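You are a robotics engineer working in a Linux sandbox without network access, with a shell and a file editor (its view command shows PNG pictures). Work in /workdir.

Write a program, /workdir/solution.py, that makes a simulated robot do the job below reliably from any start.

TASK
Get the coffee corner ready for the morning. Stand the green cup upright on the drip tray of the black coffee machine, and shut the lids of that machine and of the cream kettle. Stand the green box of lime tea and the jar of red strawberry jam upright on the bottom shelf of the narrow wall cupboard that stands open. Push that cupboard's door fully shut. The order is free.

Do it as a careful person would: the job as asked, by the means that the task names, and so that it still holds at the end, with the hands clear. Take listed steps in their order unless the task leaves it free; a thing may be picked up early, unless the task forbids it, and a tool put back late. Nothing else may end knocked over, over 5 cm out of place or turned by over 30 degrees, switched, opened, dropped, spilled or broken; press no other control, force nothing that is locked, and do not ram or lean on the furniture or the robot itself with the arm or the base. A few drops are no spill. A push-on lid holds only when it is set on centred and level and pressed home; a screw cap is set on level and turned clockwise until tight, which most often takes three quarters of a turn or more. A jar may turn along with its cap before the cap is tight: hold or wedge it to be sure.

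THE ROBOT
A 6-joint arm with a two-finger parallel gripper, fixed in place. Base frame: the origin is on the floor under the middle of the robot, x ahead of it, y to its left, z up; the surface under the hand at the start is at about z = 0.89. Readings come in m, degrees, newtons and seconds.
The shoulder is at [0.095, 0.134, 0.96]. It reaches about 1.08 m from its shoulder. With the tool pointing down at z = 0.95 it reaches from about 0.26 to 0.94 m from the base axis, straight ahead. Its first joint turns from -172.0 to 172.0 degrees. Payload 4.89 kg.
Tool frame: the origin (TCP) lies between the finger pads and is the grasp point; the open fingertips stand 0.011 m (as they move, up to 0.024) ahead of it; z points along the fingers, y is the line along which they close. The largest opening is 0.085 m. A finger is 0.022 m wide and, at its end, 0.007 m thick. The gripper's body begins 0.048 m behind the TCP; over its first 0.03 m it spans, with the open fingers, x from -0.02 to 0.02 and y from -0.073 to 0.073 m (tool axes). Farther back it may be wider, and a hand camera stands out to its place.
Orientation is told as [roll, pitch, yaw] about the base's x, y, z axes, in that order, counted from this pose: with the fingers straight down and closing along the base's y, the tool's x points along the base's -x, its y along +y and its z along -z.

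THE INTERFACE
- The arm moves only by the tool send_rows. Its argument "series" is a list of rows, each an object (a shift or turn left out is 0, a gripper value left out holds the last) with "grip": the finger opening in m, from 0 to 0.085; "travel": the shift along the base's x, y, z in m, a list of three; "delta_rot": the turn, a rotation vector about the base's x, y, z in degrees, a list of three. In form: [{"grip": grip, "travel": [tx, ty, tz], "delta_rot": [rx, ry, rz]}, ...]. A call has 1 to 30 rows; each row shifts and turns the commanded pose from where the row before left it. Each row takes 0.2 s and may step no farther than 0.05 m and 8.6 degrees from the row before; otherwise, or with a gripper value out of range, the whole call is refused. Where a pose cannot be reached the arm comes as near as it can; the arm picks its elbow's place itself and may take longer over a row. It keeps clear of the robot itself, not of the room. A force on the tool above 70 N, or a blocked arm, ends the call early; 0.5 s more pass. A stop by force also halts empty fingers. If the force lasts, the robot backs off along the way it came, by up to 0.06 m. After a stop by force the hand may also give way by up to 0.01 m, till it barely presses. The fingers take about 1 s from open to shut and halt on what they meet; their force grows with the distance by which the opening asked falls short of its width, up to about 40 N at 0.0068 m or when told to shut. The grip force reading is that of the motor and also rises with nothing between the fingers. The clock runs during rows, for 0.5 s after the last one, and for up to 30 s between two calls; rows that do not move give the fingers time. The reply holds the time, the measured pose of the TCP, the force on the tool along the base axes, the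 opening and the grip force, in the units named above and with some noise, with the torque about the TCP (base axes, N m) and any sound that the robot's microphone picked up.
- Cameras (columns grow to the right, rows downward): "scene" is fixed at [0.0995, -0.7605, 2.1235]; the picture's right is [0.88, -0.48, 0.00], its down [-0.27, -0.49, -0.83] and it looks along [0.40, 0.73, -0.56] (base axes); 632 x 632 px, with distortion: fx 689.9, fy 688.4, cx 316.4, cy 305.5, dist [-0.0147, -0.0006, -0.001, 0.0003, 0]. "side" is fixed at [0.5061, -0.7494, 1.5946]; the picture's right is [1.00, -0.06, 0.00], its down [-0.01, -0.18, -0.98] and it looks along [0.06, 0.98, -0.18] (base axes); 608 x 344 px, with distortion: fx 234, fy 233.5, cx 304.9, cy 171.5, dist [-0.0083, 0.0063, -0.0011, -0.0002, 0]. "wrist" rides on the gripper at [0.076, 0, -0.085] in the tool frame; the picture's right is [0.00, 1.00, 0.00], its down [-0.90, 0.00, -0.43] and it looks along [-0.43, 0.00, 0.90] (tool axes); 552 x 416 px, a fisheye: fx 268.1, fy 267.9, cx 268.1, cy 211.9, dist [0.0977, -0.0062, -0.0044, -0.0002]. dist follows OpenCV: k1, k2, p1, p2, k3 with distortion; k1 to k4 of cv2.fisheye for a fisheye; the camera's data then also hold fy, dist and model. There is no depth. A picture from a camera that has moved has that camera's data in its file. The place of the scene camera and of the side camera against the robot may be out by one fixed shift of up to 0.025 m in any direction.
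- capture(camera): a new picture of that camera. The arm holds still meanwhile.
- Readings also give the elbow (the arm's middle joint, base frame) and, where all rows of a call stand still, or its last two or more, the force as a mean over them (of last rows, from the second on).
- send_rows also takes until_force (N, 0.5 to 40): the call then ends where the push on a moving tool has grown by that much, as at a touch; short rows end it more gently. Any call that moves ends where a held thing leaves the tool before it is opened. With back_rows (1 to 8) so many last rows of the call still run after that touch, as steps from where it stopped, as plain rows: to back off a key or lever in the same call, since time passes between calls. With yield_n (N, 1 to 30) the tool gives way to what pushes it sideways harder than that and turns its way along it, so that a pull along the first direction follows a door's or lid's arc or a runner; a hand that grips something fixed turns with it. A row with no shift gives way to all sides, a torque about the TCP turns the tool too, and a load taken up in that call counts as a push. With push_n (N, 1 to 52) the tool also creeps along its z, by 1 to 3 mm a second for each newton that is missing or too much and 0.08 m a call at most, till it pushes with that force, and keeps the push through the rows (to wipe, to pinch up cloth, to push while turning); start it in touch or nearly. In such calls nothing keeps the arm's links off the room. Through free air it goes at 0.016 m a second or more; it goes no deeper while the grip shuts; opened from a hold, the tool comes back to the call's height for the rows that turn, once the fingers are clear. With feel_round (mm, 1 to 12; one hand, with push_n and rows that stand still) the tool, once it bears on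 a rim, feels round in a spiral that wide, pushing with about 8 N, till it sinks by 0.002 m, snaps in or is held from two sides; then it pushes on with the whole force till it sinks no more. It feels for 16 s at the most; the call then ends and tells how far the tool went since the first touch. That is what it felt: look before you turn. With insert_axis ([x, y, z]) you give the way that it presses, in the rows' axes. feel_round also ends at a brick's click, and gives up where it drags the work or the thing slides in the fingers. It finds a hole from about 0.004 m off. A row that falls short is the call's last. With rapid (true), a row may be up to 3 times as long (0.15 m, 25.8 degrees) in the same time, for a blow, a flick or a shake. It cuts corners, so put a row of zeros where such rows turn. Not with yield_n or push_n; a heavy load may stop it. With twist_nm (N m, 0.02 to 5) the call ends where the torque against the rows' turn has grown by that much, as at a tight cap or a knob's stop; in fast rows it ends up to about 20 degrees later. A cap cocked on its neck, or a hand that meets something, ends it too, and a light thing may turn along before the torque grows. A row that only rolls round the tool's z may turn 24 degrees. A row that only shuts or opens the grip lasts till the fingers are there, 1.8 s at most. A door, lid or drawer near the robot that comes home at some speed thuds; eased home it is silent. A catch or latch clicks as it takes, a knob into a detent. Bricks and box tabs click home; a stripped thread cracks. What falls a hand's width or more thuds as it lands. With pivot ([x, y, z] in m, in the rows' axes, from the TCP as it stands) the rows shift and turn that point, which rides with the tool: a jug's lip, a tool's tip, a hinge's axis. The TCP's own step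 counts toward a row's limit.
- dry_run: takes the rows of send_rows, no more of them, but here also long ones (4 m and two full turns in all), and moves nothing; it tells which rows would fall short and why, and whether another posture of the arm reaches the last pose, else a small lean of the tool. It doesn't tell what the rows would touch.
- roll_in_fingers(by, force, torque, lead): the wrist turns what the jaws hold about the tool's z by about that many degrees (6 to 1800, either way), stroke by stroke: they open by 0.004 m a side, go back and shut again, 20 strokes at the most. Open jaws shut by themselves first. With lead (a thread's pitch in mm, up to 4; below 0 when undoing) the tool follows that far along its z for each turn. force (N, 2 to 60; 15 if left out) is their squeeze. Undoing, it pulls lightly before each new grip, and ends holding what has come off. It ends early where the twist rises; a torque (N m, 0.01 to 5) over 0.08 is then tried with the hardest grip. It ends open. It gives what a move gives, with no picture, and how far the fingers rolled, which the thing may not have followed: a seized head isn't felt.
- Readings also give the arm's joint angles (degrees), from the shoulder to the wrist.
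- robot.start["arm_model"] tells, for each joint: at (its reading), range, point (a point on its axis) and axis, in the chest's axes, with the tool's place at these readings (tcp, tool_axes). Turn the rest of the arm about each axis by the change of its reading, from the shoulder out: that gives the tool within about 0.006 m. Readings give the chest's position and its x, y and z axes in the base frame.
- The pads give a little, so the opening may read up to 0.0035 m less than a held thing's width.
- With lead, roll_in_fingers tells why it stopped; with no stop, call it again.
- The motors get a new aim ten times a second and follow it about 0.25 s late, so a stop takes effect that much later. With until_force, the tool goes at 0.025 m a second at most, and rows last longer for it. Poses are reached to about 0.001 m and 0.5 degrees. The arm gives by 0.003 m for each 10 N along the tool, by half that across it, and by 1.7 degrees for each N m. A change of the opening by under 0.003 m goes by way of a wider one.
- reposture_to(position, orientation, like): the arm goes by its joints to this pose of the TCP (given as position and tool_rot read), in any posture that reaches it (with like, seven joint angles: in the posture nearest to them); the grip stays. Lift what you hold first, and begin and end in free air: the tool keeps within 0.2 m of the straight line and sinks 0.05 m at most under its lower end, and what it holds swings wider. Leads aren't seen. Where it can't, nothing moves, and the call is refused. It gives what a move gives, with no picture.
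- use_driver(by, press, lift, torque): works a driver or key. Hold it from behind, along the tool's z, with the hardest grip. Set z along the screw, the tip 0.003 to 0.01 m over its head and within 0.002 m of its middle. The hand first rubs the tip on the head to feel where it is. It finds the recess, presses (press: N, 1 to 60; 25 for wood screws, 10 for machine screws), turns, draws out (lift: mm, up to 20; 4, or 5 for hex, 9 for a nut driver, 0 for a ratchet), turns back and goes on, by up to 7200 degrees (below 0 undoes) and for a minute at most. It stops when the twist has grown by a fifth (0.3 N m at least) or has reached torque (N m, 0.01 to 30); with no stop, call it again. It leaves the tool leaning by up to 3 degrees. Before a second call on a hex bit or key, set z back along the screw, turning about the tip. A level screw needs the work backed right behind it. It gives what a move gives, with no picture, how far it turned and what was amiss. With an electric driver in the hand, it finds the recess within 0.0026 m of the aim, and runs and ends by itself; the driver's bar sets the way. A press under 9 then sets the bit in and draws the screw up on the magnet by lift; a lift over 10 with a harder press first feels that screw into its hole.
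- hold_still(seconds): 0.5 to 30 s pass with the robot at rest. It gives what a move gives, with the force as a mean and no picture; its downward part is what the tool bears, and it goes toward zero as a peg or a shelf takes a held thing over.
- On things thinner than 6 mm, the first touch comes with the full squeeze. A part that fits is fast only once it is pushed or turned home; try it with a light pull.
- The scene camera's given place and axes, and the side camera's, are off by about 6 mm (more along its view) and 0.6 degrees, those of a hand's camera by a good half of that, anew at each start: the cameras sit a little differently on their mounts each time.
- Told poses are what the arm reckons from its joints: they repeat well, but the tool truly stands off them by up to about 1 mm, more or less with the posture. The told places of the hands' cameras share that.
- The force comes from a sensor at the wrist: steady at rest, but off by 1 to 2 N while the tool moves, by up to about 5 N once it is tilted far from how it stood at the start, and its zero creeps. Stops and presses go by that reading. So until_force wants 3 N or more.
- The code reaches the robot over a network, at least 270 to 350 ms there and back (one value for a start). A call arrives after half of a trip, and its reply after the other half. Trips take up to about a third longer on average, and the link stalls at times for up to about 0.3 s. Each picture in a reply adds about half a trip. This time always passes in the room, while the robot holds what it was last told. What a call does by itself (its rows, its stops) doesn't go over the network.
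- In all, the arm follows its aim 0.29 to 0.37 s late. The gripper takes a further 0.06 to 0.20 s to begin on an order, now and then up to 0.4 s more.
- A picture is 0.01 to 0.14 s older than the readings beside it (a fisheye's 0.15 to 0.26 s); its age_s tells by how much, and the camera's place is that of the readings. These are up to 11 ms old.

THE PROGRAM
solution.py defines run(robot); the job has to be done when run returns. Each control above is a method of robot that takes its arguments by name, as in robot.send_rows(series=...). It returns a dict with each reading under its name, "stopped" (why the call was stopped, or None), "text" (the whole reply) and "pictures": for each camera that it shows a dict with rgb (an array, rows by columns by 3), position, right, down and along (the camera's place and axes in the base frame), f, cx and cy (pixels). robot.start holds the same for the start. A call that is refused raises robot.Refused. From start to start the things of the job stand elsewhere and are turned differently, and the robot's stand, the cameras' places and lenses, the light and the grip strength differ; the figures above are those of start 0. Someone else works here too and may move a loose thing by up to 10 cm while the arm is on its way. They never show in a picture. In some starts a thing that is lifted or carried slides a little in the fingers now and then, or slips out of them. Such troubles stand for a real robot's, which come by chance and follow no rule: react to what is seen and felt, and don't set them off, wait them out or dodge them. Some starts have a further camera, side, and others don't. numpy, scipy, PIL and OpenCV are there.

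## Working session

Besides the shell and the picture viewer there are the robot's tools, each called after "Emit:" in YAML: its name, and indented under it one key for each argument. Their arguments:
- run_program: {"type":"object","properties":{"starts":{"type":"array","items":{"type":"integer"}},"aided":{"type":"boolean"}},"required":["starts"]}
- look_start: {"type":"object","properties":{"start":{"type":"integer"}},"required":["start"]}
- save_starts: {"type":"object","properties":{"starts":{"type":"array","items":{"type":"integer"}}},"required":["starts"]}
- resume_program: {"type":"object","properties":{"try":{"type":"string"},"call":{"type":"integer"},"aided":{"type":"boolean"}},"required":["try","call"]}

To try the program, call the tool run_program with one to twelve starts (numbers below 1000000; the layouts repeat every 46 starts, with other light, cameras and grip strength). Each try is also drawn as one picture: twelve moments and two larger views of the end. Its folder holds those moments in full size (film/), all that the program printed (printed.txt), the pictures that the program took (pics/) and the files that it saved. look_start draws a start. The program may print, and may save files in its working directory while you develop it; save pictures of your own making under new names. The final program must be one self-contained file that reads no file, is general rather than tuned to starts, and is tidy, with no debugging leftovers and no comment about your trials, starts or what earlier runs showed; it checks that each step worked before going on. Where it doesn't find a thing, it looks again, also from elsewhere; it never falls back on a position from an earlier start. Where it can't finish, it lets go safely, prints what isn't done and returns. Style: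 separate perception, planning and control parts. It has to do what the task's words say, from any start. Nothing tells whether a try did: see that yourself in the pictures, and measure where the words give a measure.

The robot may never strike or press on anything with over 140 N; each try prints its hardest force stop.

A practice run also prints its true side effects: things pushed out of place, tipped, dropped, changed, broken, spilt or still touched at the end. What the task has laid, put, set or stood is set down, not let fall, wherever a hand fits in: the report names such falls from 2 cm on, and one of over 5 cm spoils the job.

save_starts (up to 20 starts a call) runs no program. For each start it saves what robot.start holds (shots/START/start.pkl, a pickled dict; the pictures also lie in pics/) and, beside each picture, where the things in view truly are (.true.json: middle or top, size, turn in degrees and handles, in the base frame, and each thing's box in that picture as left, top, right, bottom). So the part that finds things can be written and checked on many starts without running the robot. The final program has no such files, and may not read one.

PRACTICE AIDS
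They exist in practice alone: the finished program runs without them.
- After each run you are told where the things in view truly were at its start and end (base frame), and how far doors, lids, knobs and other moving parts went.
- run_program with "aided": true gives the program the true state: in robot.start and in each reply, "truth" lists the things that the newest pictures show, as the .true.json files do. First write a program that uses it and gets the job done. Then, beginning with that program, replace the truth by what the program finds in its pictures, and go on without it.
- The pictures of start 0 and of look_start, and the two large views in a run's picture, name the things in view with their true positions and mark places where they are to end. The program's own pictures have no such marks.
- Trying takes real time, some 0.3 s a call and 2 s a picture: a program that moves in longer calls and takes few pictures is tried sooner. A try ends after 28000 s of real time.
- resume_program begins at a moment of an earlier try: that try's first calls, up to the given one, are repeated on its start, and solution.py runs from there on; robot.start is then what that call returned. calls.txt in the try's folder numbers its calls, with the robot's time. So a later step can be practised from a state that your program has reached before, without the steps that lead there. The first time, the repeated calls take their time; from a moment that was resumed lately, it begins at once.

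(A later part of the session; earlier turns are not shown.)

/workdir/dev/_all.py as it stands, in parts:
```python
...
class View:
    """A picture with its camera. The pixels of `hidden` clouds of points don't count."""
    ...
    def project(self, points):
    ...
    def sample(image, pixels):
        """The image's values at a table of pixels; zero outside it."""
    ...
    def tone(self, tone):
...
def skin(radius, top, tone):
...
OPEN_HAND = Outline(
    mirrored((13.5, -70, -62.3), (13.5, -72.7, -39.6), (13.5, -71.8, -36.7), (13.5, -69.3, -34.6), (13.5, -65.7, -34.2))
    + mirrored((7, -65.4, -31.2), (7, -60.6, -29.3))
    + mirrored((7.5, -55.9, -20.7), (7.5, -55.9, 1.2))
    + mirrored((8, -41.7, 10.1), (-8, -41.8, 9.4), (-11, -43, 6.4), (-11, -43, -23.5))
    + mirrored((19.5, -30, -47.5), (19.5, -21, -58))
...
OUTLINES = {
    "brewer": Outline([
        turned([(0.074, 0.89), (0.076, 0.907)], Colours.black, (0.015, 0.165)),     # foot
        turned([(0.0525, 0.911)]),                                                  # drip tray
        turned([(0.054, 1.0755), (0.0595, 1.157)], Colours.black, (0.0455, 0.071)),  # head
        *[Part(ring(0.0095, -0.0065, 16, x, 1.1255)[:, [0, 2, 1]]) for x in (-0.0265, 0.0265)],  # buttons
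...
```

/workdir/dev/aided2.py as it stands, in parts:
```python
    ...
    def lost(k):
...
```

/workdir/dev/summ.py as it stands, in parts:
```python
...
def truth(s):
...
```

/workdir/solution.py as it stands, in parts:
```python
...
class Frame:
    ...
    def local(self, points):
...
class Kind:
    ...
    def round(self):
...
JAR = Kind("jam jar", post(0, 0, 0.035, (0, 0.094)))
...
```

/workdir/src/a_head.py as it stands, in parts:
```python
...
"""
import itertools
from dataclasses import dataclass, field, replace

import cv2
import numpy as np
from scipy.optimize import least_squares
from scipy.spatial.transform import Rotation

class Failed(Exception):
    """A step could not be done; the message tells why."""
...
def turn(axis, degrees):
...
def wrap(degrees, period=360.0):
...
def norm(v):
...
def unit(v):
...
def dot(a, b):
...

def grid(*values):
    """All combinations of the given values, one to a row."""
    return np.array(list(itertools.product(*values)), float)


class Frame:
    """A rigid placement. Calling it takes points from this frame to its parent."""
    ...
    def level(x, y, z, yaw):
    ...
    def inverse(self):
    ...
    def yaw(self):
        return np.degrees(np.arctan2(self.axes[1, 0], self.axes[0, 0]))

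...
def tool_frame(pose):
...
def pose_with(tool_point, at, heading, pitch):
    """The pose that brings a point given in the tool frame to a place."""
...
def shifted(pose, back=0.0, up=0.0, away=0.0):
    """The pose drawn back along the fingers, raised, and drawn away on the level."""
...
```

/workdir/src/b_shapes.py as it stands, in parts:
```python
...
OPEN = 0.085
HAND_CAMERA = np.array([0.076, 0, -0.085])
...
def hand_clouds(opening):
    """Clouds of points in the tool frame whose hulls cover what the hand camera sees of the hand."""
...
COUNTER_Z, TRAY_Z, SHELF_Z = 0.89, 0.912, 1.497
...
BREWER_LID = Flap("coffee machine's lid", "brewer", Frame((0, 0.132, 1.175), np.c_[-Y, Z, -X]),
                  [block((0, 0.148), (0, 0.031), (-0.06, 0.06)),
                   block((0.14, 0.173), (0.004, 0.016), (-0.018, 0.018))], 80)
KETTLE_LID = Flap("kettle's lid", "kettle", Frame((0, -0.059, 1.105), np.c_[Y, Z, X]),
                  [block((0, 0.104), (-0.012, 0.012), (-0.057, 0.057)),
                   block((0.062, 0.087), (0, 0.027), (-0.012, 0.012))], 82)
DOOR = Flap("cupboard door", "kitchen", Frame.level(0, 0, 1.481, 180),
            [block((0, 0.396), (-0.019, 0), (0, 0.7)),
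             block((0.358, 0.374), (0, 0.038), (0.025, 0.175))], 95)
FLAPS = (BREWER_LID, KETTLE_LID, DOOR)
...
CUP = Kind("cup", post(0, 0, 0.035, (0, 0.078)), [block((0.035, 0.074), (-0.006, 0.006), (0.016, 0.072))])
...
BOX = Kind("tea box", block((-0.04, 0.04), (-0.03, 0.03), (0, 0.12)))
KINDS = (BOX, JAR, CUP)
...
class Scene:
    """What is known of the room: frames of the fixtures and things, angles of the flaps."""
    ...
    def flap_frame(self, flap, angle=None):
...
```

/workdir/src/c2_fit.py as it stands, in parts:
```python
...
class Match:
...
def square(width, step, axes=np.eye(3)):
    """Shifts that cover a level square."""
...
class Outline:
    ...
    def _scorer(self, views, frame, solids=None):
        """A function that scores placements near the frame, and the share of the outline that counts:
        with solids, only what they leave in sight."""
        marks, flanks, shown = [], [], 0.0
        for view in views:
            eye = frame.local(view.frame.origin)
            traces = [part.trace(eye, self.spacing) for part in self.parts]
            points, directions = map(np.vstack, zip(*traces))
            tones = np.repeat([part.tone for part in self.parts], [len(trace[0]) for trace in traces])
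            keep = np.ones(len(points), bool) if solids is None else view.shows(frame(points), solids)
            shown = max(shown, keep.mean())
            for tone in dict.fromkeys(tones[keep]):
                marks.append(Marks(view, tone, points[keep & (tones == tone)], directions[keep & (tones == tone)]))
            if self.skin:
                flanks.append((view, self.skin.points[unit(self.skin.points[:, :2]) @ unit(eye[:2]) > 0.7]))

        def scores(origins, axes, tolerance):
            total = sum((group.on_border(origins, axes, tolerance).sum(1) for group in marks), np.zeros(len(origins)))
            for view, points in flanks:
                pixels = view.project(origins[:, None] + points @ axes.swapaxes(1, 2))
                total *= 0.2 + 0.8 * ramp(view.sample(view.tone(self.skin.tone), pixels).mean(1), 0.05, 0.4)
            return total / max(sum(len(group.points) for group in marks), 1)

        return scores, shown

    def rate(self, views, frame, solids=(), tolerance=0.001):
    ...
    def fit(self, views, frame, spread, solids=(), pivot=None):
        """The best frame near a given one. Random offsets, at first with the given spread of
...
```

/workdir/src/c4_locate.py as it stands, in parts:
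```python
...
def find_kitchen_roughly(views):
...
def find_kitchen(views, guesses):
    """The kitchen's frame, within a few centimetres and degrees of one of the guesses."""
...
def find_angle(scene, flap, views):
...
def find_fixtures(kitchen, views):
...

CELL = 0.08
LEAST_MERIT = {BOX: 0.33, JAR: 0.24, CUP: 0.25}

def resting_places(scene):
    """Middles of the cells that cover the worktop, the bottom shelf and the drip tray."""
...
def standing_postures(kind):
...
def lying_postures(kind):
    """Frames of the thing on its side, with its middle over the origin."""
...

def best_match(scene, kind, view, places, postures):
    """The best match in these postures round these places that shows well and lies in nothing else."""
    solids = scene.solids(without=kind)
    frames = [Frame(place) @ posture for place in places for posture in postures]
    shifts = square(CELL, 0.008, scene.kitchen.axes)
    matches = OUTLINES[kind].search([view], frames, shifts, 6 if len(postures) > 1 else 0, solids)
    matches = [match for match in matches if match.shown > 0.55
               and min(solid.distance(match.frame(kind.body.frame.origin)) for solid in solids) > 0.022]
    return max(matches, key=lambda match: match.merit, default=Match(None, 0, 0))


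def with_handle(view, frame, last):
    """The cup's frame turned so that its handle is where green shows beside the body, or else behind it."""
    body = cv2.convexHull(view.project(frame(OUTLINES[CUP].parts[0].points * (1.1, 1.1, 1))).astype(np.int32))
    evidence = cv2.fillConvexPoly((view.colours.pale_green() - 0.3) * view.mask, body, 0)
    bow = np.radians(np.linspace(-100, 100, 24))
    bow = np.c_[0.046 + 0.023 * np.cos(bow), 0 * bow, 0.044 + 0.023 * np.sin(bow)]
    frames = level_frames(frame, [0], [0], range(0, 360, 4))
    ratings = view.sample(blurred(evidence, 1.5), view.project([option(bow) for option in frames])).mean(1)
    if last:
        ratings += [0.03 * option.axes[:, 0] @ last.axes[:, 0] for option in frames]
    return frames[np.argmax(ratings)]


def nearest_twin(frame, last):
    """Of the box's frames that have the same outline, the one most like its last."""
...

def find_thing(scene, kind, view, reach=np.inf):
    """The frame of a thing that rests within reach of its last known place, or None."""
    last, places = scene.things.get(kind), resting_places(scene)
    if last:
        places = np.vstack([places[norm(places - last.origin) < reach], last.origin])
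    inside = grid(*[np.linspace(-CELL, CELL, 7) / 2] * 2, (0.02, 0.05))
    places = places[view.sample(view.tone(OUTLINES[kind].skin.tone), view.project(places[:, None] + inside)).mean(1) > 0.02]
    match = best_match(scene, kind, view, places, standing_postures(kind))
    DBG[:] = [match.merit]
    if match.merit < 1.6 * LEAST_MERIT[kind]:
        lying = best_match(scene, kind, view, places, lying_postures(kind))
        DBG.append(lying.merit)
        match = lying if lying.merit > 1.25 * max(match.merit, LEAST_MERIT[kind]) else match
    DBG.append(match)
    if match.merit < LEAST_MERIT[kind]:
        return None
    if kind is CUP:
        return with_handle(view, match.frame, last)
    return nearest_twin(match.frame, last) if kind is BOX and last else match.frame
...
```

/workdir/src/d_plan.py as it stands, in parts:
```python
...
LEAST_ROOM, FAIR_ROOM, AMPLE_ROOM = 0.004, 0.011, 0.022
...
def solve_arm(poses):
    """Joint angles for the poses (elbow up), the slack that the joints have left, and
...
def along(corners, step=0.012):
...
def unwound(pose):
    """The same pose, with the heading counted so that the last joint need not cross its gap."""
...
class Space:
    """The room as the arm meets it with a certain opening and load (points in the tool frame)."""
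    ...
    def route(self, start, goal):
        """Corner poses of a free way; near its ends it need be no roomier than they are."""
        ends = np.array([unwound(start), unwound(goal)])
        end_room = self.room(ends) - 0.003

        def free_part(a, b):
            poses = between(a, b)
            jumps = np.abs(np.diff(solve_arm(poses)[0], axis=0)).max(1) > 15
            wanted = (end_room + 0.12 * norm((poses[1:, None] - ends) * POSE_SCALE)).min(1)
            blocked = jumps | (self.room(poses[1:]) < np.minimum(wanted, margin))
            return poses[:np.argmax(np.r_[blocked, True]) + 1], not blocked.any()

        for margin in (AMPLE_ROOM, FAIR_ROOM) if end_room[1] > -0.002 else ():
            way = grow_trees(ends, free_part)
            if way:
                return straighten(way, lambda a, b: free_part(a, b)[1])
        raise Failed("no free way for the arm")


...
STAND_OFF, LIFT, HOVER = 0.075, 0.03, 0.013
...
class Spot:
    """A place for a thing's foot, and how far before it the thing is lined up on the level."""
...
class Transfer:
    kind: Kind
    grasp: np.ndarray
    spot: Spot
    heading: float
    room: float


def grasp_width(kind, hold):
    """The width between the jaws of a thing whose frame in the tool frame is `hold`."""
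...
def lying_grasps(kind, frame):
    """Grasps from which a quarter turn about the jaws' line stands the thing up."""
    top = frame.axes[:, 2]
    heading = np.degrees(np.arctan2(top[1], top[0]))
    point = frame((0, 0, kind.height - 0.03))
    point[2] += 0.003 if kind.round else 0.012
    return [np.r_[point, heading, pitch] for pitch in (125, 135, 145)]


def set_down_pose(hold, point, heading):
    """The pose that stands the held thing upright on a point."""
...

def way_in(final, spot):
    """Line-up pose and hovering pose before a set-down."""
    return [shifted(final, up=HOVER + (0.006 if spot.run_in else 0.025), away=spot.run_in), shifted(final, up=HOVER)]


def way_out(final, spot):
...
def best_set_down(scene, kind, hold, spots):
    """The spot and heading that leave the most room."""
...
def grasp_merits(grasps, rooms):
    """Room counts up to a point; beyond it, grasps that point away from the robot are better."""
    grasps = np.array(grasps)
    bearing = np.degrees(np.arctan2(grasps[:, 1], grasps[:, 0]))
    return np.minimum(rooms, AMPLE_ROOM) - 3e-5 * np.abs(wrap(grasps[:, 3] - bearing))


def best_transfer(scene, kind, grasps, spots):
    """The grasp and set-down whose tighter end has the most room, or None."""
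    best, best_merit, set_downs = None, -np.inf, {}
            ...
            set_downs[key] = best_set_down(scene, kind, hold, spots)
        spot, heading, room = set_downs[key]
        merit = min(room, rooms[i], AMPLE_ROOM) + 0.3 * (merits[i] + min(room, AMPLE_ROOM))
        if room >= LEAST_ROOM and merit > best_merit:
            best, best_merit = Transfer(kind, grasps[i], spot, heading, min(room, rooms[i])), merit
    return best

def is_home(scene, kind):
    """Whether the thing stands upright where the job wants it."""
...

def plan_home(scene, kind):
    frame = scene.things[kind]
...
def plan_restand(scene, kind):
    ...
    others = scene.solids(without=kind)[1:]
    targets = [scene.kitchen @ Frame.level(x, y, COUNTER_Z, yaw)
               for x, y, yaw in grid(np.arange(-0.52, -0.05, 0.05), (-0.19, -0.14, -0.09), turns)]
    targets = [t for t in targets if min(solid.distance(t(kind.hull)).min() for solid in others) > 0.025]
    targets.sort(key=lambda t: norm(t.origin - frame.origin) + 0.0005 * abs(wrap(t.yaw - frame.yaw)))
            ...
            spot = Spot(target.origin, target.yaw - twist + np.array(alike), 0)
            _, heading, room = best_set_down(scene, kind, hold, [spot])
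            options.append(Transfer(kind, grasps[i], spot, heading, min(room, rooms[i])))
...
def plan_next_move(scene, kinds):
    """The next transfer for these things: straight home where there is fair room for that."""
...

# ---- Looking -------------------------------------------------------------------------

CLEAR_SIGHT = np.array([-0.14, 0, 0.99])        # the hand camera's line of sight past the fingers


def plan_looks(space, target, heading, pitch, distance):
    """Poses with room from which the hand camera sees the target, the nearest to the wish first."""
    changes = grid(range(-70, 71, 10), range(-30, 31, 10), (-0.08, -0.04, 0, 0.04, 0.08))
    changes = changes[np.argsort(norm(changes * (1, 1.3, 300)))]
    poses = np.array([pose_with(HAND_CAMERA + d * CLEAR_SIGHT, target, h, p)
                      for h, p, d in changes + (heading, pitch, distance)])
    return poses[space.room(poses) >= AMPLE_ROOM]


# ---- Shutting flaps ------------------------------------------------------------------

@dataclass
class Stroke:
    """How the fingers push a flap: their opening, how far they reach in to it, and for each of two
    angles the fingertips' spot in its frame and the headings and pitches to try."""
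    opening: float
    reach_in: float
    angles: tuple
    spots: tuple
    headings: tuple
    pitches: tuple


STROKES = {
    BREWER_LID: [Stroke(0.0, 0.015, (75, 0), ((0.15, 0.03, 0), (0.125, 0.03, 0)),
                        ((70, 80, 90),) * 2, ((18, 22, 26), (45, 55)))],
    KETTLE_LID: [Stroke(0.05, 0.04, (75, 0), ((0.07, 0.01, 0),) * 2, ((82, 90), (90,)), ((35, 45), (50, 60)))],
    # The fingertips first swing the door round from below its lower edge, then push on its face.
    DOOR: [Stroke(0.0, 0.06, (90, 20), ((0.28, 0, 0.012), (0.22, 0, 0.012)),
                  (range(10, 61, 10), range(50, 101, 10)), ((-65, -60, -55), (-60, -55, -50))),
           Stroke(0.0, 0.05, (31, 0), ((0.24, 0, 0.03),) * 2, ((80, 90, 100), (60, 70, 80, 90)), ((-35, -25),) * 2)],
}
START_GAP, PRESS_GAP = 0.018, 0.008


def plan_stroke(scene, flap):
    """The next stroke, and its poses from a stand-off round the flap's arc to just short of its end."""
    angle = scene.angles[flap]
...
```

```bash
cd /workdir; ls runs/006_start4/pics | head -5; ls runs/006_start4/pics | wc -l; cp -r src /tmp/src_before_job
python3 - <<'EOF'
import re
p='/workdir/src/a_head.py';s=open(p).read()
s=s.replace("from scipy.optimize import least_squares\n","").replace("import itertools\n","import itertools\nfrom contextlib import contextmanager\n")
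open(p,'w').write(s)

p='/workdir/src/c2_fit.py';s=open(p).read()
s=s.replace("""            if self.skin:
                flanks.append((view, self.skin.points[unit(self.skin.points[:, :2]) @ unit(eye[:2]) > 0.7]))
""","""            if self.skin:
                facing = dot(unit(self.skin.points * (1, 1, 0)), unit(eye - self.skin.points))
                flanks += [(view, self.skin.points[facing > 0.65 * facing.max()])] * int(facing.max() > 0.3)
""")
open(p,'w').write(s)

p='/workdir/src/c4_locate.py';s=open(p).read()
a=s.index("def best_match(");b=s.index("def with_handle(")
s=s[:a]+s[b:]
a=s.index("def find_thing(")
s=s[:a]+'''def search_thing(scene, kind, view, places, postures):
    """The best match in these postures round these places that shows well and lies in nothing else."""
    outline, solids = OUTLINES[kind], scene.solids(without=kind)
    inside = grid(*[np.linspace(-CELL, CELL, 7) / 2] * 2, (0.02, 0.05))
    places = places[view.sample(view.tone(outline.skin.tone), view.project(places[:, None] + inside)).mean(1) > 0.02]
    frames = [Frame(place) @ posture for place in places for posture in postures]
    matches = outline.search([view], frames, square(CELL, 0.008, scene.kitchen.axes), 6 * (len(postures) > 1), solids)
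    matches = [match for match in matches if match.shown > WELL_SHOWN
               and min(solid.distance(match.frame(kind.body.frame.origin)) for solid in solids) > 0.022]
    return max(matches, key=lambda match: match.merit, default=Match(None, 0, 0))


def refit_thing(scene, kind, view):
    """The match at the thing's last place; that place stands unless the view shows a clearly better one."""
    outline, solids, last = OUTLINES[kind], scene.solids(without=kind), scene.things[kind]
    same = outline.rate([view], last, solids)
    if same.shown < 0.3:
        return same
    near = outline.fit([view], last, (0.005, 0.005, 0, 0, 0, 0 if kind.round and last.tilt < 20 else 4), solids)
    return near if near.score > 1.08 * same.score and near.shown > WELL_SHOWN else replace(near, frame=last)


def find_thing(scene, kind, view, lost):
    """The frame in which the view shows the thing at rest, or None. One that isn't lost is
    looked for near its last place only."""
    last, places, least = scene.things.get(kind), resting_places(scene), LEAST_MERIT[kind]
    match = refit_thing(scene, kind, view) if last else Match(None, 0, 0)
    if not lost:
        places = places[norm(places - last.origin) < 0.17]
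    for postures, margin in [(standing_postures(kind), 1.05)] + [(lying_postures(kind), 1.25)] * lost:
        if match.merit < 1.6 * least:
            other = search_thing(scene, kind, view, places, postures)
            match = other if other.merit > margin * max(match.merit, least) else match
    if match.merit < least:
        return None
    if kind is CUP:
        return with_handle(view, match.frame, last)
    return nearest_twin(match.frame, last) if kind is BOX and last else match.frame


def in_plain_sight(scene, kind, view):
    """Whether the view would show the thing well if it were at its last place."""
    return OUTLINES[kind].rate([view], scene.things[kind], scene.solids(without=kind)).shown > 0.85


def find_held(kind, view, tool, hold):
    """The held thing's frame in the tool frame, or None. Between the pads it can only slide and swing."""
    starts = [Frame(-slide * tool.axes[2]) @ hold for slide in (0, 0.013, 0.026)]
    matches = [OUTLINES[kind].fit([view], tool @ start, (0.005, 0.001, 0.005, 0, 4, 0), pivot=tool) for start in starts]
    match = max(matches, key=lambda match: match.score)
    return tool.inverse() @ match.frame if match.score > LEAST_MERIT[kind] else None


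class Eyes:
    """Takes views. The open hand in the hand camera's pictures tells how that camera sits on its mount."""

    def __init__(self, robot, arm):
        self.robot, self.arm, self.mount = robot, arm, Match(Frame(), 0.4, 1)

    def _picture(self, camera):
        return self.robot.capture(camera=camera)["pictures"][camera]

    def room_views(self):
        return [View(self._picture(camera)) for camera in self.robot.start["pictures"] if camera != "wrist"]

    def hand_view(self):
        picture, tool = self._picture("wrist"), self.arm.frame
        if self.mount.score < 0.75 and self.arm.opening > OPEN - 0.001:
            view = View(picture)
            hand = OPEN_HAND.fit([view], tool, (0.003, 0.003, 0.006, 0, 0, 0), pivot=view.frame)
            if hand.score > self.mount.score:
                self.mount = replace(hand, frame=view.frame.inverse() @ tool @ hand.frame.inverse() @ view.frame)
        return View(picture, [tool(cloud) for cloud in hand_clouds(self.arm.opening)], self.mount.frame)


'''
s=s.replace("CELL = 0.08\n","CELL, WELL_SHOWN = 0.08, 0.65\n")
open(p,'w').write(s)

p='/workdir/src/d_plan.py';s=open(p).read()
a=s.index("CLEAR_SIGHT =");b=s.index("# ---- Shutting flaps")
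s=s[:a]+'''CLEAR_SIGHT = np.array([-0.14, 0, 0.99])        # the hand camera's line of sight past the fingers


@dataclass
class Look:
    """A target in the kitchen frame, and the heading, pitch and distance from which it is best seen."""
    target: tuple
    heading: float
    pitch: float
    distance: float


AT_COUNTER = Look((-0.3, -0.14, 0.9), 100, 55, 0.38)
FROM_ABOVE = Look((-0.3, -0.13, 0.89), 80, 80, 0.37)
FROM_LEFT = Look((-0.3, -0.14, 0.9), 20, 55, 0.38)
FROM_RIGHT = Look((-0.35, -0.14, 0.9), 150, 60, 0.34)
AT_APPLIANCES = Look((-0.2, 0.08, 1.06), 90, 35, 0.42)
ALONG_APPLIANCES = Look((-0.25, 0.08, 1.1), 35, 30, 0.38)
AT_DOOR = Look((-0.2, -0.05, 1.42), 40, -15, 0.34)
AT_SHELF = Look((-0.22, 0.09, 1.53), 80, 20, 0.3)
SURVEY = (AT_COUNTER, FROM_ABOVE, AT_APPLIANCES, ALONG_APPLIANCES, AT_DOOR)
SEARCH = (AT_COUNTER, FROM_LEFT, FROM_RIGHT, FROM_ABOVE, AT_APPLIANCES, AT_SHELF)


def plan_look(space, kitchen, look, start):
    """A route to a pose with room from which the hand camera sees the target nearly as wished."""
    changes = grid(range(-70, 71, 10), range(-30, 31, 10), (-0.08, -0.04, 0, 0.04, 0.08))
    changes = changes[np.argsort(norm(changes * (1, 1.3, 300)))]
    poses = np.array([pose_with(HAND_CAMERA + distance * CLEAR_SIGHT, kitchen(look.target), heading, pitch)
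                      for heading, pitch, distance in changes + (kitchen.yaw + look.heading, look.pitch, look.distance)])
    routes = (space.route(start, pose) for pose in poses[space.room(poses) >= AMPLE_ROOM][:9:4])
    return next(filter(None, routes), None)


def plan_retreat(space, start):
    """A pose a little up or back from the start, by the roomiest straight way."""
    ends = [shifted(start, up=up, away=away) for up, away in ((0.1, 0), (0.09, 0.04), (0.06, 0.08), (0.015, 0.1))]
    rooms = np.minimum(space.room(np.linspace(start, ends, 9)[1:]), FAIR_ROOM)
    return ends[np.argmax(rooms.min(0) + 0.1 * rooms.mean(0))]


'''+s[b:]
s=s.replace('''        """Corner poses of a free way; near its ends it need be no roomier than they are."""''','''        """Corner poses of a free way, or None. Near its ends it need be no roomier than they are."""''')
s=s.replace('''        raise Failed("no free way for the arm")''','''        return None''')
s=s.replace('''    spot: Spot
    heading: float
    room: float''','''    spot: Spot
    room: float''')
s=s.replace("spot, heading, room = set_downs[key]","spot, _, room = set_downs[key]").replace("Transfer(kind, grasps[i], spot, heading, min","Transfer(kind, grasps[i], spot, min").replace("_, heading, room = best_set_down(scene, kind, hold, [spot])","room = best_set_down(scene, kind, hold, [spot])[2]")
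s=s.replace('''def plan_home(scene, kind):''','''def counter_points(scene):
    return scene.kitchen(grid(np.arange(-0.52, -0.05, 0.05), (-0.19, -0.14, -0.09), [COUNTER_Z]))


def counter_spots(scene, near):
    return [Spot(point, np.arange(0, 360, 30), 0, -0.02 * norm(point - near)) for point in counter_points(scene)]


def plan_home(scene, kind):''')
s=s.replace('''    targets = [scene.kitchen @ Frame.level(x, y, COUNTER_Z, yaw)
               for x, y, yaw in grid(np.arange(-0.52, -0.05, 0.05), (-0.19, -0.14, -0.09), turns)]
''','''    targets = [Frame.level(*point, scene.kitchen.yaw + yaw) for point in counter_points(scene) for yaw in turns]
''')
s=s.replace('''# ---- Looking ---''','''def follow(scene, plan, before):
    """The plan adjusted to a closer estimate of the thing's frame, or None if it no longer holds."""
    kind, now = plan.kind, scene.things[plan.kind]
    axis = 2 if now.tilt > 20 else 0
    twist = 0 if kind.round and now.tilt < 20 else wrap(bearing(now.axes[:, axis]) - bearing(before.axes[:, axis]))
    if norm(now.origin - before.origin) > 0.015 or abs(twist) > 15:
        return None
    grasp = np.r_[now.origin + turn(Z, twist) @ (plan.grasp[:3] - before.origin), plan.grasp[3] + twist, plan.grasp[4]]
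    return best_transfer(scene, kind, [grasp], [plan.spot])


# ---- Looking ---''')
s=s.replace('''    top = frame.axes[:, 2]
    heading = np.degrees(np.arctan2(top[1], top[0]))
''','').replace("np.r_[point, heading, pitch] for pitch in (125","np.r_[point, bearing(frame.axes[:, 2]), pitch] for pitch in (125")
s=s.replace('''    bearing = np.degrees(np.arctan2(grasps[:, 1], grasps[:, 0]))
''','').replace("wrap(grasps[:, 3] - bearing))","wrap(grasps[:, 3] - bearing(grasps)))")
s=s.rstrip('\n')+'\n\n\n'
open(p,'w').write(s)

p='/workdir/src/a_head.py';s=open(p).read()
s=s.replace('''def grid(*values):''','''def bearing(v):
    return np.degrees(np.arctan2(v[..., 1], v[..., 0]))


def grid(*values):''').replace("np.degrees(np.arctan2(self.axes[1, 0], self.axes[0, 0]))","bearing(self.axes[:, 0])")
open(p,'w').write(s)
EOF
cat > src/e_control.py <<'EOF'
# ======================================================================================
# Control
# ======================================================================================

FREE_STEP, LOADED_STEP, GENTLE_STEP, FEELING_STEP = 0.04, 0.026, 0.012, 0.002   # travel per row
ROWS_PER_RUN, SETTLE_ROWS = 23, 2
TOOL_AT_ZERO = np.diag([-1.0, 1.0, -1.0])
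CARTON_SQUEEZE, PAD_STIFFNESS = 13.0, 5000.0        # newtons, and newtons per metre


class Arm:
    """Turns ways of poses into rows and keeps the latest readings."""

    def __init__(self, robot):
        self.robot, self.reading, self.asked_opening = robot, robot.start, OPEN

    @property
    def frame(self):
        rotation = Rotation.from_euler("xyz", self.reading["tool_rot"], degrees=True)
        return Frame(self.reading["position"], rotation.as_matrix() @ TOOL_AT_ZERO)

    @property
    def pose(self):
        x, y, z = self.frame.axes.T
        return np.r_[self.frame.origin, bearing(y) - 90, np.degrees(np.arctan2(-z[2], -x[2]))]

    @property
    def opening(self):
        return self.reading["opening"]

    def holds(self, width):
        """Whether something about this wide keeps the fingers apart."""
        return self.opening > self.asked_opening + 0.001 and abs(self.opening - width) < 0.012

    def grip(self, opening):
        self.asked_opening = float(np.clip(opening, 0, OPEN))
        self._send([{"grip": self.asked_opening}] * 2)

    def grip_gently(self, width):
        """Closes on a carton step by step, until the squeeze holds it without crushing it."""
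        self.grip(width - 0.0015)
        for _ in range(5):
            missing = CARTON_SQUEEZE - self.reading["grip_force"]
            if missing > 2 and self.opening > width - 0.006:
                self.grip(self.asked_opening - missing / PAD_STIFFNESS)

    def glide(self, poses, step=GENTLE_STEP, until_force=None):
        """Moves through the poses with a soft start and end."""
        stopped = self._follow(poses, step, until_force)
        if stopped:
            raise Failed(stopped)

    def travel(self, route, step):
        """Moves from corner to corner of a route, halting at each."""
        if route is None:
            raise Failed("no free way for the arm")
        for corner in route[1:]:
            self.glide([corner], step)

    def feel(self, shift, force):
        """Creeps by the shift at most, and tells whether it met something on the way."""
        return "force" in (self._follow([self.pose + np.r_[shift, 0, 0]], FEELING_STEP, force) or "")

    def _follow(self, poses, step, until_force):
        """Returns why the arm stopped early, or None."""
        corners = np.vstack([unwound(self.pose), poses])
        corners[1:, 3] += unwound(corners[1])[3] - corners[1, 3]
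        way = along(corners, 0.003)
        steps = np.abs(np.diff(way, axis=0))
        turn_step = min(7.0, 300 * step)
        rows = np.max([norm(steps[:, :3]) / step, norm(steps[:, 3:]) / turn_step,
                       np.abs(wrap(np.diff(solve_arm(way)[0], axis=0))).max(1) / (1.4 * turn_step)], 0)
        clock = np.r_[0, np.cumsum(rows)]
        marks = np.linspace(0, clock[-1], int(clock[-1] / ROWS_PER_RUN) + 2)
        for begin, end in zip(marks, marks[1:]):
            speeds = np.convolve(np.ones(int(end - begin) + 1), np.ones(4 if step > GENTLE_STEP else 2))
            ticks = begin + (end - begin) * np.cumsum(speeds) / speeds.sum()
            targets = np.array([np.interp(ticks, clock, column) for column in way.T]).T
            stopped = self._run([tool_frame(pose) for pose in targets], until_force)
            if stopped:
                return stopped
        return None

    def _run(self, frames, until_force):
        rows, last = [], self.frame
        for frame in frames + frames[-1:] * SETTLE_ROWS:
            rotation = Rotation.from_matrix(frame.axes @ last.axes.T).as_rotvec(degrees=True)
            rows.append({"travel": (frame.origin - last.origin).tolist(), "delta_rot": rotation.tolist()})
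            last = frame
        stopped = self._send(rows, **({"until_force": until_force} if until_force else {}))
        return stopped or ("the arm fell short" if norm(self.frame.origin - last.origin) > 0.012 else None)

    def _send(self, rows, **options):
        try:
            self.reading = self.robot.send_rows(series=rows, **options)
        except self.robot.Refused as refusal:
            raise Failed(f"a move was refused: {refusal}") from refusal
        return self.reading["stopped"]


EOF
cat > src/f_job.py <<'EOF'
# ======================================================================================
# The job
# ======================================================================================

APPROACH = ((0.13, 0.07), (0.10, 0.03), (STAND_OFF, 0), (0.04, 0))     # back and up from a grasp, for each look
MOST_MOVES, MOST_STROKES, SHUT_ANGLE = 7, 4, 4


@contextmanager
def attempt(what):
    """Reports a failed step and lets the job go on."""
    try:
        yield
    except Failed as failure:
        print(f"Could not {what}: {failure}.")


class Job:
    """Looks, plans and moves in turn, and checks what each step has brought about."""

    def __init__(self, robot):
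        self.arm = Arm(robot)
        self.eyes = Eyes(robot, self.arm)
        self.scene = None
        self.lost = set(KINDS)          # things whose place is not known for sure
        self.pressed = set()            # flaps that were felt to be against their stop
        self.held = self.hold = None    # the thing in the hand, and its frame in the tool frame
        self.moves = dict.fromkeys(KINDS, 0)

    def do(self):
        self.survey()
        for _ in range(3):
            self.shut(BREWER_LID, AT_APPLIANCES)
            self.shut(KETTLE_LID, AT_APPLIANCES)
            self.bring_things_home()
            self.shut(DOOR, AT_DOOR)
            self.inspect(AT_APPLIANCES, BREWER_LID, KETTLE_LID)
            if not self.undone():
                return

    def is_placed(self, kind):
        return kind not in self.lost and kind is not self.held and is_home(self.scene, kind)

    def is_shut(self, flap):
        return flap in self.pressed and self.scene.angles[flap] <= SHUT_ANGLE

    def undone(self):
        return ([f"the {kind.name} is not in its place" for kind in KINDS if not self.is_placed(kind)]
                + [f"the {flap.name} is not shut" for flap in FLAPS if not self.is_shut(flap)])

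    # ---- Getting about ---------------------------------------------------------------

    def space(self):
        load = self.hold(self.held.hull) if self.held else np.zeros((0, 3))
        return Space(self.scene.solids(without=self.held), self.arm.opening, load)

    def go(self, pose):
        self.arm.travel(self.space().route(self.arm.pose, pose), LOADED_STEP if self.held else FREE_STEP)

    def retreat(self):
        with attempt("back off"):
            self.arm.glide([plan_retreat(self.space(), self.arm.pose)], until_force=15)

    # ---- Looking ---------------------------------------------------------------------

    def view_from(self, look):
        self.arm.travel(plan_look(self.space(), self.scene.kitchen, look, self.arm.pose), FREE_STEP)
        return self.eyes.hand_view()

    def get_bearings(self):
        for _ in range(3):
            with attempt("get the bearings"):
                view = self.eyes.hand_view()
                return find_kitchen([view], find_kitchen_roughly([view] + self.eyes.room_views()))
            self.arm.glide([self.arm.pose + (-0.02, 0, 0.02, 15, 0)])
        raise Failed("the kitchen was not found")

    def survey(self):
        """Finds the fixtures, with further looks while one is missing, and then the loose things."""
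        self.scene, views = Scene(self.get_bearings()), []
        for look in SURVEY + SEARCH:
            with attempt("survey the fixtures"):
                views.append(self.view_from(look))
                if len(views) >= len(SURVEY):
                    self.scene = find_fixtures(self.scene.kitchen, views)
                    return self.notice(views[0])
        raise Failed("the fixtures were not all found")

    def notice(self, view, expected=None):
        """Takes in the places of the loose things. One that ought to show and doesn't is lost."""
        for kind in KINDS:
            if kind is self.held:
                continue
            frame = find_thing(self.scene, kind, view, kind in self.lost)
            if frame:
                self.scene.things[kind] = frame
                self.lost.discard(kind)
            elif kind not in self.lost and (kind is expected or in_plain_sight(self.scene, kind, view)):
                self.lost.add(kind)

    def inspect(self, look, *flaps):
        with attempt("take a look"):
            view = self.view_from(look)
            self.notice(view)
            self.scene.angles.update({flap: find_angle(self.scene, flap, [view]) for flap in flaps})

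    def search(self, kinds):
        """Looks from one side after another until none of these things is lost."""
        for look in SEARCH:
            if self.lost.intersection(kinds):
                self.inspect(look)

    def has_slid(self, shift, swing):
        """Whether the held thing has moved in the fingers by more than this; if so, its new hold is noted."""
        if not self.arm.holds(grasp_width(self.held, self.hold)):
            raise Failed(f"the {self.held.name} is not in the fingers")
        hold = find_held(self.held, self.eyes.hand_view(), self.arm.frame, self.hold) or self.hold
        middle = self.held.body.frame.origin
        if norm(hold(middle) - self.hold(middle)) < shift and (self.hold.inverse() @ hold).tilt < swing:
            return False
        self.hold = hold
        return True

    # ---- Moving things ---------------------------------------------------------------

    def bring_things_home(self):
        while kinds := [kind for kind in KINDS if not self.is_placed(kind) and self.moves[kind] < MOST_MOVES]:
            self.inspect(AT_COUNTER)
            self.search(kinds)
            plan = plan_next_move(self.scene, [kind for kind in kinds if not (kind in self.lost or self.is_placed(kind))])
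            for kind in [plan.kind] if plan else kinds:
                self.moves[kind] += 1 if plan else 3
            if plan:
                self.move(plan)

    def move(self, plan):
        """Carries out a transfer. If the thing can't go to its spot, it goes back on the counter."""
        with attempt(f"pick up the {plan.kind.name}"):
            self.pick_up(plan)
        for spots in [[plan.spot]] * 2 + [counter_spots(self.scene, plan.grasp[:3])] * 3:
            if self.held and self.arm.holds(grasp_width(self.held, self.hold)):
                with attempt(f"set down the {plan.kind.name}"):
                    return self.set_down(spots)
        if self.held:
            self.lost.add(self.held)
            self.let_go(COUNTER_Z)
        self.retreat()

    def approach(self, plan):
        """Nears the grasp step by step with an eye on the thing. Returns the plan as corrected."""
        for back, up in APPROACH:
            pose, before = shifted(plan.grasp, back, up), self.scene.things[plan.kind]
            if back < STAND_OFF:
                self.arm.glide([pose], until_force=6)
            elif up == 0 or self.space().room(pose) > FAIR_ROOM:
                self.go(pose)
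            else:
                continue
            self.notice(self.eyes.hand_view(), expected=plan.kind)
            plan = plan.kind not in self.lost and follow(self.scene, plan, before)
            if not plan:
                raise Failed("things are not where they were")
        self.arm.glide([plan.grasp], until_force=6)
        return plan

    def pick_up(self, plan):
        kind, grasp = plan.kind, self.approach(plan).grasp
        self.held, self.hold = kind, tool_frame(grasp).inverse() @ self.scene.things[kind]
        if kind is BOX:
            self.arm.grip_gently(grasp_width(kind, self.hold))
        else:
            self.arm.grip(0)
        if not self.arm.holds(grasp_width(kind, self.hold)):
            raise Failed("the fingers did not close on it")
        self.arm.glide([shifted(grasp, up=LIFT)])
        if self.has_slid(0.012, 10):
            self.lower_onto(self.scene.things[kind](kind.hull)[:, 2].min())
            self.arm.glide([shifted(self.arm.pose, back=STAND_OFF)], until_force=8)
            raise Failed("it slid in the fingers")

    def line_up(self, spots):
        """Carries the held thing to just before the roomiest of the spots. Returns that spot."""
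        for _ in range(3):
            spot, heading, room = best_set_down(self.scene, self.held, self.hold, spots)
            if room < 0:
                raise Failed("there is no room for the hand")
            self.go(way_in(set_down_pose(self.hold, spot.point, heading), spot)[0])
            if not self.has_slid(0.007, 5):
                return spot
        raise Failed("it keeps sliding")

    def set_down(self, spots):
        kind, spot = self.held, self.line_up(spots)
        for _ in range(2):
            self.arm.glide(way_in(set_down_pose(self.hold, spot.point, self.arm.pose[3]), spot)[1:], until_force=8)
            if not self.has_slid(0.007, 5):
                break
        self.lower_onto(spot.point[2])
        self.arm.glide(way_out(self.arm.pose, spot)[1:])
        self.notice(self.eyes.hand_view(), expected=kind)

    def lower_onto(self, level):
        """Lowers the held thing until the surface at this level bears it, and lets go."""
        for _ in range(3):
            before = self.arm.pose[2]
            gap = (self.arm.frame @ self.hold)(self.held.hull)[:, 2].min() - level
            met = self.arm.feel(-(max(gap, 0) + 0.009) * Z, 3.5)
            if met and not 0.003 < before - self.arm.pose[2] < gap - 0.005:
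                return self.let_go(level)
        raise Failed("nothing bears it")

    def let_go(self, level):
        self.scene.things[self.held] = settled(self.held, self.arm.frame @ self.hold, level)
        self.held = self.hold = None
        self.arm.grip(OPEN)

    # ---- Shutting flaps --------------------------------------------------------------

    def shut(self, flap, look):
        for _ in range(MOST_STROKES):
            if not self.is_shut(flap):
                with attempt(f"push the {flap.name}"):
                    self.push(flap)
                self.inspect(look, flap)

    def push(self, flap):
        stroke, way = plan_stroke(self.scene, flap)
        outward = self.scene.flap_frame(flap, stroke.angles[1]).axes[:, 1]
        self.arm.grip(stroke.opening)
        self.go(way[0])
        self.arm.glide(way[1:2], until_force=8)
        self.arm.glide(way[2:], until_force=12)
        self.scene.angles[flap] = stroke.angles[1]
        if stroke.angles[1] == 0 and self.arm.feel(-0.025 * outward, 10):
            self.pressed.add(flap)
        clear = way[-1] + np.r_[0.012 * outward, 0, 0]
        self.arm.travel([way[-1], clear, shifted(clear, back=0.05)], GENTLE_STEP)
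        self.arm.grip(OPEN)


def run(robot):
    job = Job(robot)
    with attempt("go on"):
        job.do()
    undone = job.undone()
    print(f"Not done: {'; '.join(undone)}." if undone else "The coffee corner is ready.")
EOF
python3 - <<'EOF'
p='/workdir/src/d_plan.py';s=open(p).read()
s=s.replace('''def way_in(final, spot):''','''def settled(kind, frame, level):
    """The frame in which a thing that is let go comes to rest, standing or lying, at this level."""
    up = frame.axes[2]
    rest = Z if frame.tilt < 45 else up * (1, 1, 0)
    axes = frame.axes @ Rotation.align_vectors(up, rest)[0].as_matrix()
    return Frame((*frame.origin[:2], level - (kind.hull @ axes[2]).min()), axes)


def way_in(final, spot):''')
open(p,'w').write(s)
EOF
python3 -c "import scipy;print(scipy.__version__)"
```

```text
000_scene.json
000_scene.png
000_wrist.json
000_wrist.png
002_wrist.json
92
1.16.1
```

```bash
cd /workdir; cat > dev/spy.py <<'EOF'


import pickle,sys,time
SPYNAMES={'coffee cup':CUP,'jam jar':JAR,'lime tea box':BOX}
SPYFLAPS={'coffee brewer lid':BREWER_LID,'kettle lid':KETTLE_LID,'narrow wall cupboard door':DOOR}
def _fr(f): return None if f is None else (f.origin,f.axes)
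class Spy:
    def __init__(s,r):
        s.r=r;s.start=r.start;s.Refused=r.Refused;s.n=0;s.last=r.start;s.f=open('log.pkl','wb');s.t=open('calls.log','w');s.seen={};s.job=None;s.truth={}
    def keep(s,r,tag):
        j=s.job;sc=j.scene
        state=dict(mount=_fr(j.eyes.mount.frame),lost=[k.name for k in j.lost],held=j.held and j.held.name,hold=_fr(j.hold))
        if sc: state.update(kitchen=_fr(sc.kitchen),brewer=_fr(sc.brewer),kettle=_fr(sc.kettle),angles={f.name:a for f,a in sc.angles.items()},things={k.name:_fr(f) for k,f in sc.things.items()})
        for cam,p in r['pictures'].items():
            p=dict(p);p['rgb']=None
            pickle.dump(dict(n=s.n,tag=tag,cam=cam,pic=p,truth=r.get('truth'),state=state,reading={k:v for k,v in s.last.items() if k not in('pictures','truth')}),s.f);s.f.flush()
    def say(s,*a): print(*a,file=s.t,flush=True)
    def __getattr__(s,name):
        def call(**kw):
            r=getattr(s.r,name)(**kw);s.n+=1
            f=sys._getframe(1);names=[]
            while f and f.f_code.co_name not in('run','do'): names.append(f.f_code.co_name);f=f.f_back
            where='>'.join(n for n in names[::-1] if n[0]!='_' and n not in('bring_things_home','move','hand_view','travel','glide','view_from'))
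            if name!='capture':
                s.last=r
                extra=[l for l in r['text'].split('\n') if l.split(':')[0] not in ('clock','position','tool_rot','wrist_force','moment','opening','grip_force','joint angles','elbow','chest position','chest axes','mean force',"joints allow a turn about the tool's z of") and not l.startswith('stopped')]
                a=Arm(s);a.reading=r;K=s.job.scene.kitchen if s.job.scene else Frame()
                s.say(f"  #{s.n} {r['clock']} {where} {len(kw.get('series',[]))}r K={K.local(r['position']).round(3)} h{wrap(a.pose[3]-K.yaw):.0f} p{a.pose[4]:.0f} F={r['wrist_force']} o={r['opening']} g={r['grip_force']} {('STOP '+r['stopped'].split(';')[0]) if r['stopped'] else ''} {extra or ''}")
            else:
                s.keep(r,where);s.say(f"  #{s.n} capture {kw['camera']} {where}")
            s.truth={t['name']:t for t in r.get('truth') or []}
            for t in s.truth.values():
                if t['name'] in SPYNAMES:
                    a=Arm(s);a.reading=s.last;c=np.array(t['centre']);rel=a.frame.local(c)
                    if t['name'] in s.seen and norm(c-s.seen[t['name']][0])>0.004 and norm(rel-s.seen[t['name']][1])>0.004:
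                        s.say('     TRUTH',t['name'],'moved',(c-s.seen[t['name']][0]).round(3),'in hand',rel.round(3),'was',s.seen[t['name']][1].round(3),'tilt',t['tilt'],'foot',t['foot_top_z'][0])
                    s.seen[t['name']]=c,rel
            return r
        return call
    def err(s,k,f):
        t=[t for n,t in s.truth.items() if SPYNAMES.get(n) is k]
        if not t or f is None: return ''
        t=t[0];d=f((0.0195*(k is CUP),0,k.height/2))-t['centre']
        return f" e{norm(d)*1000:.0f}"+('' if k is JAR else f"/{wrap(f.yaw-t['yaw'],180 if k is BOX else 360):.0f}d")+(' BIGERR' if norm(d)>0.012 else '')
_Job=Job
class Job(_Job):
    def __init__(j,robot): super().__init__(robot);robot.job=j;j.spy=robot
    def notice(j,view,expected=None):
        t=time.process_time();super().notice(view,expected);K=j.scene.kitchen
        j.spy.say('   NOTICE',' | '.join(k.name[-3:]+('?' if k in j.lost else '')+(f" {K.local(f.origin).round(3)} y{wrap(f.yaw-K.yaw):.0f}{' LYING' if f.tilt>20 else ''}"+j.spy.err(k,f) if (f:=j.scene.things.get(k)) else '') for k in KINDS),f'{time.process_time()-t:.1f}s')
    def has_slid(j,*a):
        h=j.hold;r=super().has_slid(*a)
        j.spy.say('   HOLD',j.held.name,'SLID' if r else '',(j.hold.origin-h.origin).round(3),round((h.inverse()@j.hold).tilt,1),j.spy.err(j.held,j.arm.frame@j.hold));return r
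    def inspect(j,look,*flaps):
        super().inspect(look,*flaps)
        for f in flaps: j.spy.say('   ANGLE',f.name,j.scene.angles[f],[t['now'] for n,t in j.spy.truth.items() if SPYFLAPS.get(n) is f])
    def survey(j):
        super().survey();sc=j.scene;K=sc.kitchen
        j.spy.say('SURVEY',K.origin.round(4),round(K.yaw,2),'brewer',K.local(sc.brewer.origin).round(4),round(sc.brewer.yaw-K.yaw,1),'kettle',K.local(sc.kettle.origin).round(4),round(sc.kettle.yaw-K.yaw,1),[int(a) for a in sc.angles.values()],'mount',round(j.eyes.mount.score,2),[t['pivot'] for n,t in j.spy.truth.items() if n=='narrow wall cupboard door'])
    def move(j,p):
        K=j.scene.kitchen;j.spy.say('PLAN',p.kind.name,f'h{wrap(p.grasp[3]-K.yaw):.0f} p{p.grasp[4]:.0f}',K.local(p.spot.point).round(3),f'room {p.room*1000:.0f} cpu {time.process_time():.0f}');return super().move(p)
_run=run
def run(robot):
    global print
    np.set_printoptions(suppress=True,linewidth=200);spy=Spy(robot)
    import builtins
    def print(*a,**k):
        builtins.print(*a,**k)
        if 'file' not in k: spy.say('PRINT',*a)
    _run(spy);spy.say('cpu',round(time.process_time()))
EOF
cat > dev/build.sh <<'EOF'
cd /workdir; cat src/*.py > solution.py; [ "$1" = spy ] && cat dev/spy.py ${@:2} >> solution.py; python3 -c "import ast;ast.parse(open('/workdir/solution.py').read())"; wc -l solution.py
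EOF
bash dev/build.sh spy
```

```text
1685 solution.py
```

Emit:
run_program:
  starts: [0,19]
  aided: true

```text
start 0: the program ran to its end; ended at 893 s after 280 calls; force stops 0; side effects: none; picture: runs/007_start0/film.png
truly, at the start (base frame, m): coffee brewer lid middle [0.766, 0.326, 1.251], turned to 75.0 degrees (shut 0.0, open 80.0); kettle lid middle [0.861, 0.16, 1.161], turned to 75.0 degrees (shut 0.0, open 82.0); jam jar middle [0.524, 0.182, 0.937], turned -128.0 degrees; narrow wall cupboard bottom shelf top [0.848, 0.282, 1.497], turned -45.0 degrees; lime tea box middle [0.536, 0.013, 0.95], turned 172.0 degrees; coffee cup middle [0.476, 0.303, 0.929], turned -143.0 degrees; coffee brewer cup tray top [0.665, 0.245, 0.912], turned -51.0 degrees; narrow wall cupboard door middle [0.715, -0.118, 1.828], turned to 90.0 degrees (shut 0.0, open 95.0); coffee brewer cup button middle [0.671, 0.216, 1.13], slid to -0.0 (shut 0.0, open 0.002); coffee brewer power button middle [0.639, 0.256, 1.13], slid to -0.0 (shut 0.0, open 0.002); coffee brewer middle [0.737, 0.303, 1.031], turned -51.0 degrees
truly, at the end (base frame, m): coffee brewer lid middle [0.71, 0.281, 1.192], turned to -0.0 degrees (shut 0.0, open 80.0); kettle lid middle [0.896, 0.185, 1.105], turned to -0.0 degrees (shut 0.0, open 82.0); jam jar middle [0.537, 0.212, 0.937], turned 121.0 degrees; lime tea box middle [0.808, 0.207, 1.557], turned 19.0 degrees; coffee cup middle [0.658, 0.263, 0.951], turned 115.0 degrees; coffee brewer cup tray top [0.665, 0.245, 0.912], turned -51.0 degrees; narrow wall cupboard door middle [0.727, 0.162, 1.828], turned to -0.0 degrees (shut 0.0, open 95.0); coffee brewer cup button middle [0.671, 0.216, 1.13],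 slid to -0.0 (shut 0.0, open 0.002); coffee brewer power button middle [0.639, 0.256, 1.13], slid to -0.0 (shut 0.0, open 0.002); coffee brewer middle [0.737, 0.303, 1.031], turned -51.0 degrees; kettle middle [0.873, 0.169, 1.004], turned -145.0 degrees; kettle switch middle [0.798, 0.234, 0.928], turned to 0.0 degrees (shut 0.0, open 14.0)
truly, parts that move: coffee brewer lid turns from 0 (shut) to 80 (open) degrees: 75 at the start, -0 to 75 on the way, -0 at the end; kettle lid turns from 0 (shut) to 82 (open) degrees: 75 at the start, -0 to 75 on the way, -0 at the end; narrow wall cupboard door turns from 0 (shut) to 95 (open) degrees: 90 at the start, 0 to 90 on the way, -0 at the end; coffee brewer cup button slides from 0 (shut) to 2 (open) mm: -0 at the start, -0 to -0 on the way, -0 at the end; coffee brewer power button slides from 0 (shut) to 2 (open) mm: -0 at the start, -0 to -0 on the way, -0 at the end; dishwasher start button slides from 0 (shut) to 2 (open) mm: -0 at the start, -0 to -0 on the way, -0 at the end; kettle switch turns from 0 (shut) to 14 (open) degrees: 0 at the start, 0 to 0 on the way, 0 at the end; dishwasher program dial turns from 0 (shut) to 240 (open) degrees: 0 at the start, 0 to 0 on the way, 0 at the end
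Could not pick up the jam jar: things are not where they were.
Could not set down the jam jar: there is no room for the hand.
Could not set down the jam jar: there is no room for the hand.
Could not pick up the jam jar: things are not where they were.
Could not pick up the jam jar: things are not where they were.
Could not pick up the jam jar: things are not where they were.
Could not pick up the jam jar: things are not where they were.
Could not pick up the jam jar: things are not where they were.
Could not pick up the tea box: things are not where they were.
Could not set down the cup: there is no room for the hand.
Could not set down the cup: there is no room for the hand.
Could not set down the cup: it keeps sliding.
Could not pick up the cup: nothing bears it.
Not done: the jam jar is not in its place.

start 19: the program ran to its end; ended at 386 s after 133 calls; force stops 0; side effects: none; picture: runs/007_start19/film.png
truly, at the start (base frame, m): coffee brewer lid middle [0.66, 0.362, 1.251], turned to 75.0 degrees (shut 0.0, open 80.0); kettle lid middle [0.755, 0.195, 1.161], turned to 75.0 degrees (shut 0.0, open 82.0); jam jar middle [0.485, 0.161, 0.937], turned 163.0 degrees; narrow wall cupboard bottom shelf top [0.742, 0.318, 1.497], turned -45.0 degrees; lime tea box middle [0.505, -0.031, 0.95], turned -125.0 degrees; coffee cup middle [0.35, 0.239, 0.929], turned -49.0 degrees; coffee brewer cup tray top [0.559, 0.28, 0.912], turned -51.0 degrees; narrow wall cupboard door middle [0.609, -0.083, 1.828], turned to 90.0 degrees (shut 0.0, open 95.0); coffee brewer cup button middle [0.565, 0.251, 1.13], slid to -0.0 (shut 0.0, open 0.002); coffee brewer power button middle [0.533, 0.292, 1.13], slid to -0.0 (shut 0.0, open 0.002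); coffee brewer middle [0.631, 0.338, 1.031], turned -51.0 degrees; kettle middle [0.767, 0.204, 1.004], turned -145.0 degrees; kettle switch middle [0.692, 0.27, 0.928], turned to 0.0 degrees (shut 0.0, open 14.0)
truly, at the end (base frame, m): coffee brewer lid middle [0.605, 0.317, 1.192], turned to -0.0 degrees (shut 0.0, open 80.0); kettle lid middle [0.79, 0.22, 1.105], turned to -0.0 degrees (shut 0.0, open 82.0); coffee cup middle [0.575, 0.271, 0.951], turned -21.0 degrees; coffee brewer cup tray top [0.559, 0.28, 0.912], turned -51.0 degrees; narrow wall cupboard door middle [0.621, 0.198, 1.828], turned to -0.0 degrees (shut 0.0, open 95.0); coffee brewer cup button middle [0.565, 0.251, 1.13], slid to -0.0 (shut 0.0, open 0.002); coffee brewer power button middle [0.533, 0.292, 1.13], slid to -0.0 (shut 0.0, open 0.002); coffee brewer middle [0.631, 0.338, 1.031], turned -51.0 degrees; kettle middle [0.767, 0.204, 1.004], turned -145.0 degrees; kettle switch middle [0.692, 0.27, 0.928], turned to 0.0 degrees (shut 0.0, open 14.0)
truly, parts that move: coffee brewer lid turns from 0 (shut) to 80 (open) degrees: 75 at the start, -0 to 75 on the way, -0 at the end; kettle lid turns from 0 (shut) to 82 (open) degrees: 75 at the start, -0 to 75 on the way, -0 at the end; narrow wall cupboard door turns from 0 (shut) to 95 (open) degrees: 90 at the start, 0 to 90 on the way, -0 at the end; coffee brewer cup button slides from 0 (shut) to 2 (open) mm: -0 at the start, -0 to -0 on the way, -0 at the end; coffee brewer power button slides from 0 (shut) to 2 (open) mm: -0 at the start, -0 to -0 on the way, -0 at the end; kettle switch turns from 0 (shut) to 14 (open) degrees: 0 at the start, 0 to 0 on the way, 0 at the end; dishwasher start button slides from 0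 (shut) to 2 (open) mm: -0 at the start, -0 to -0 on the way, -0 at the end; oven mode dial turns from 0 (shut) to 270 (open) degrees: 0 at the start, 0 to 0 on the way, 0 at the end
The coffee corner is ready.
```

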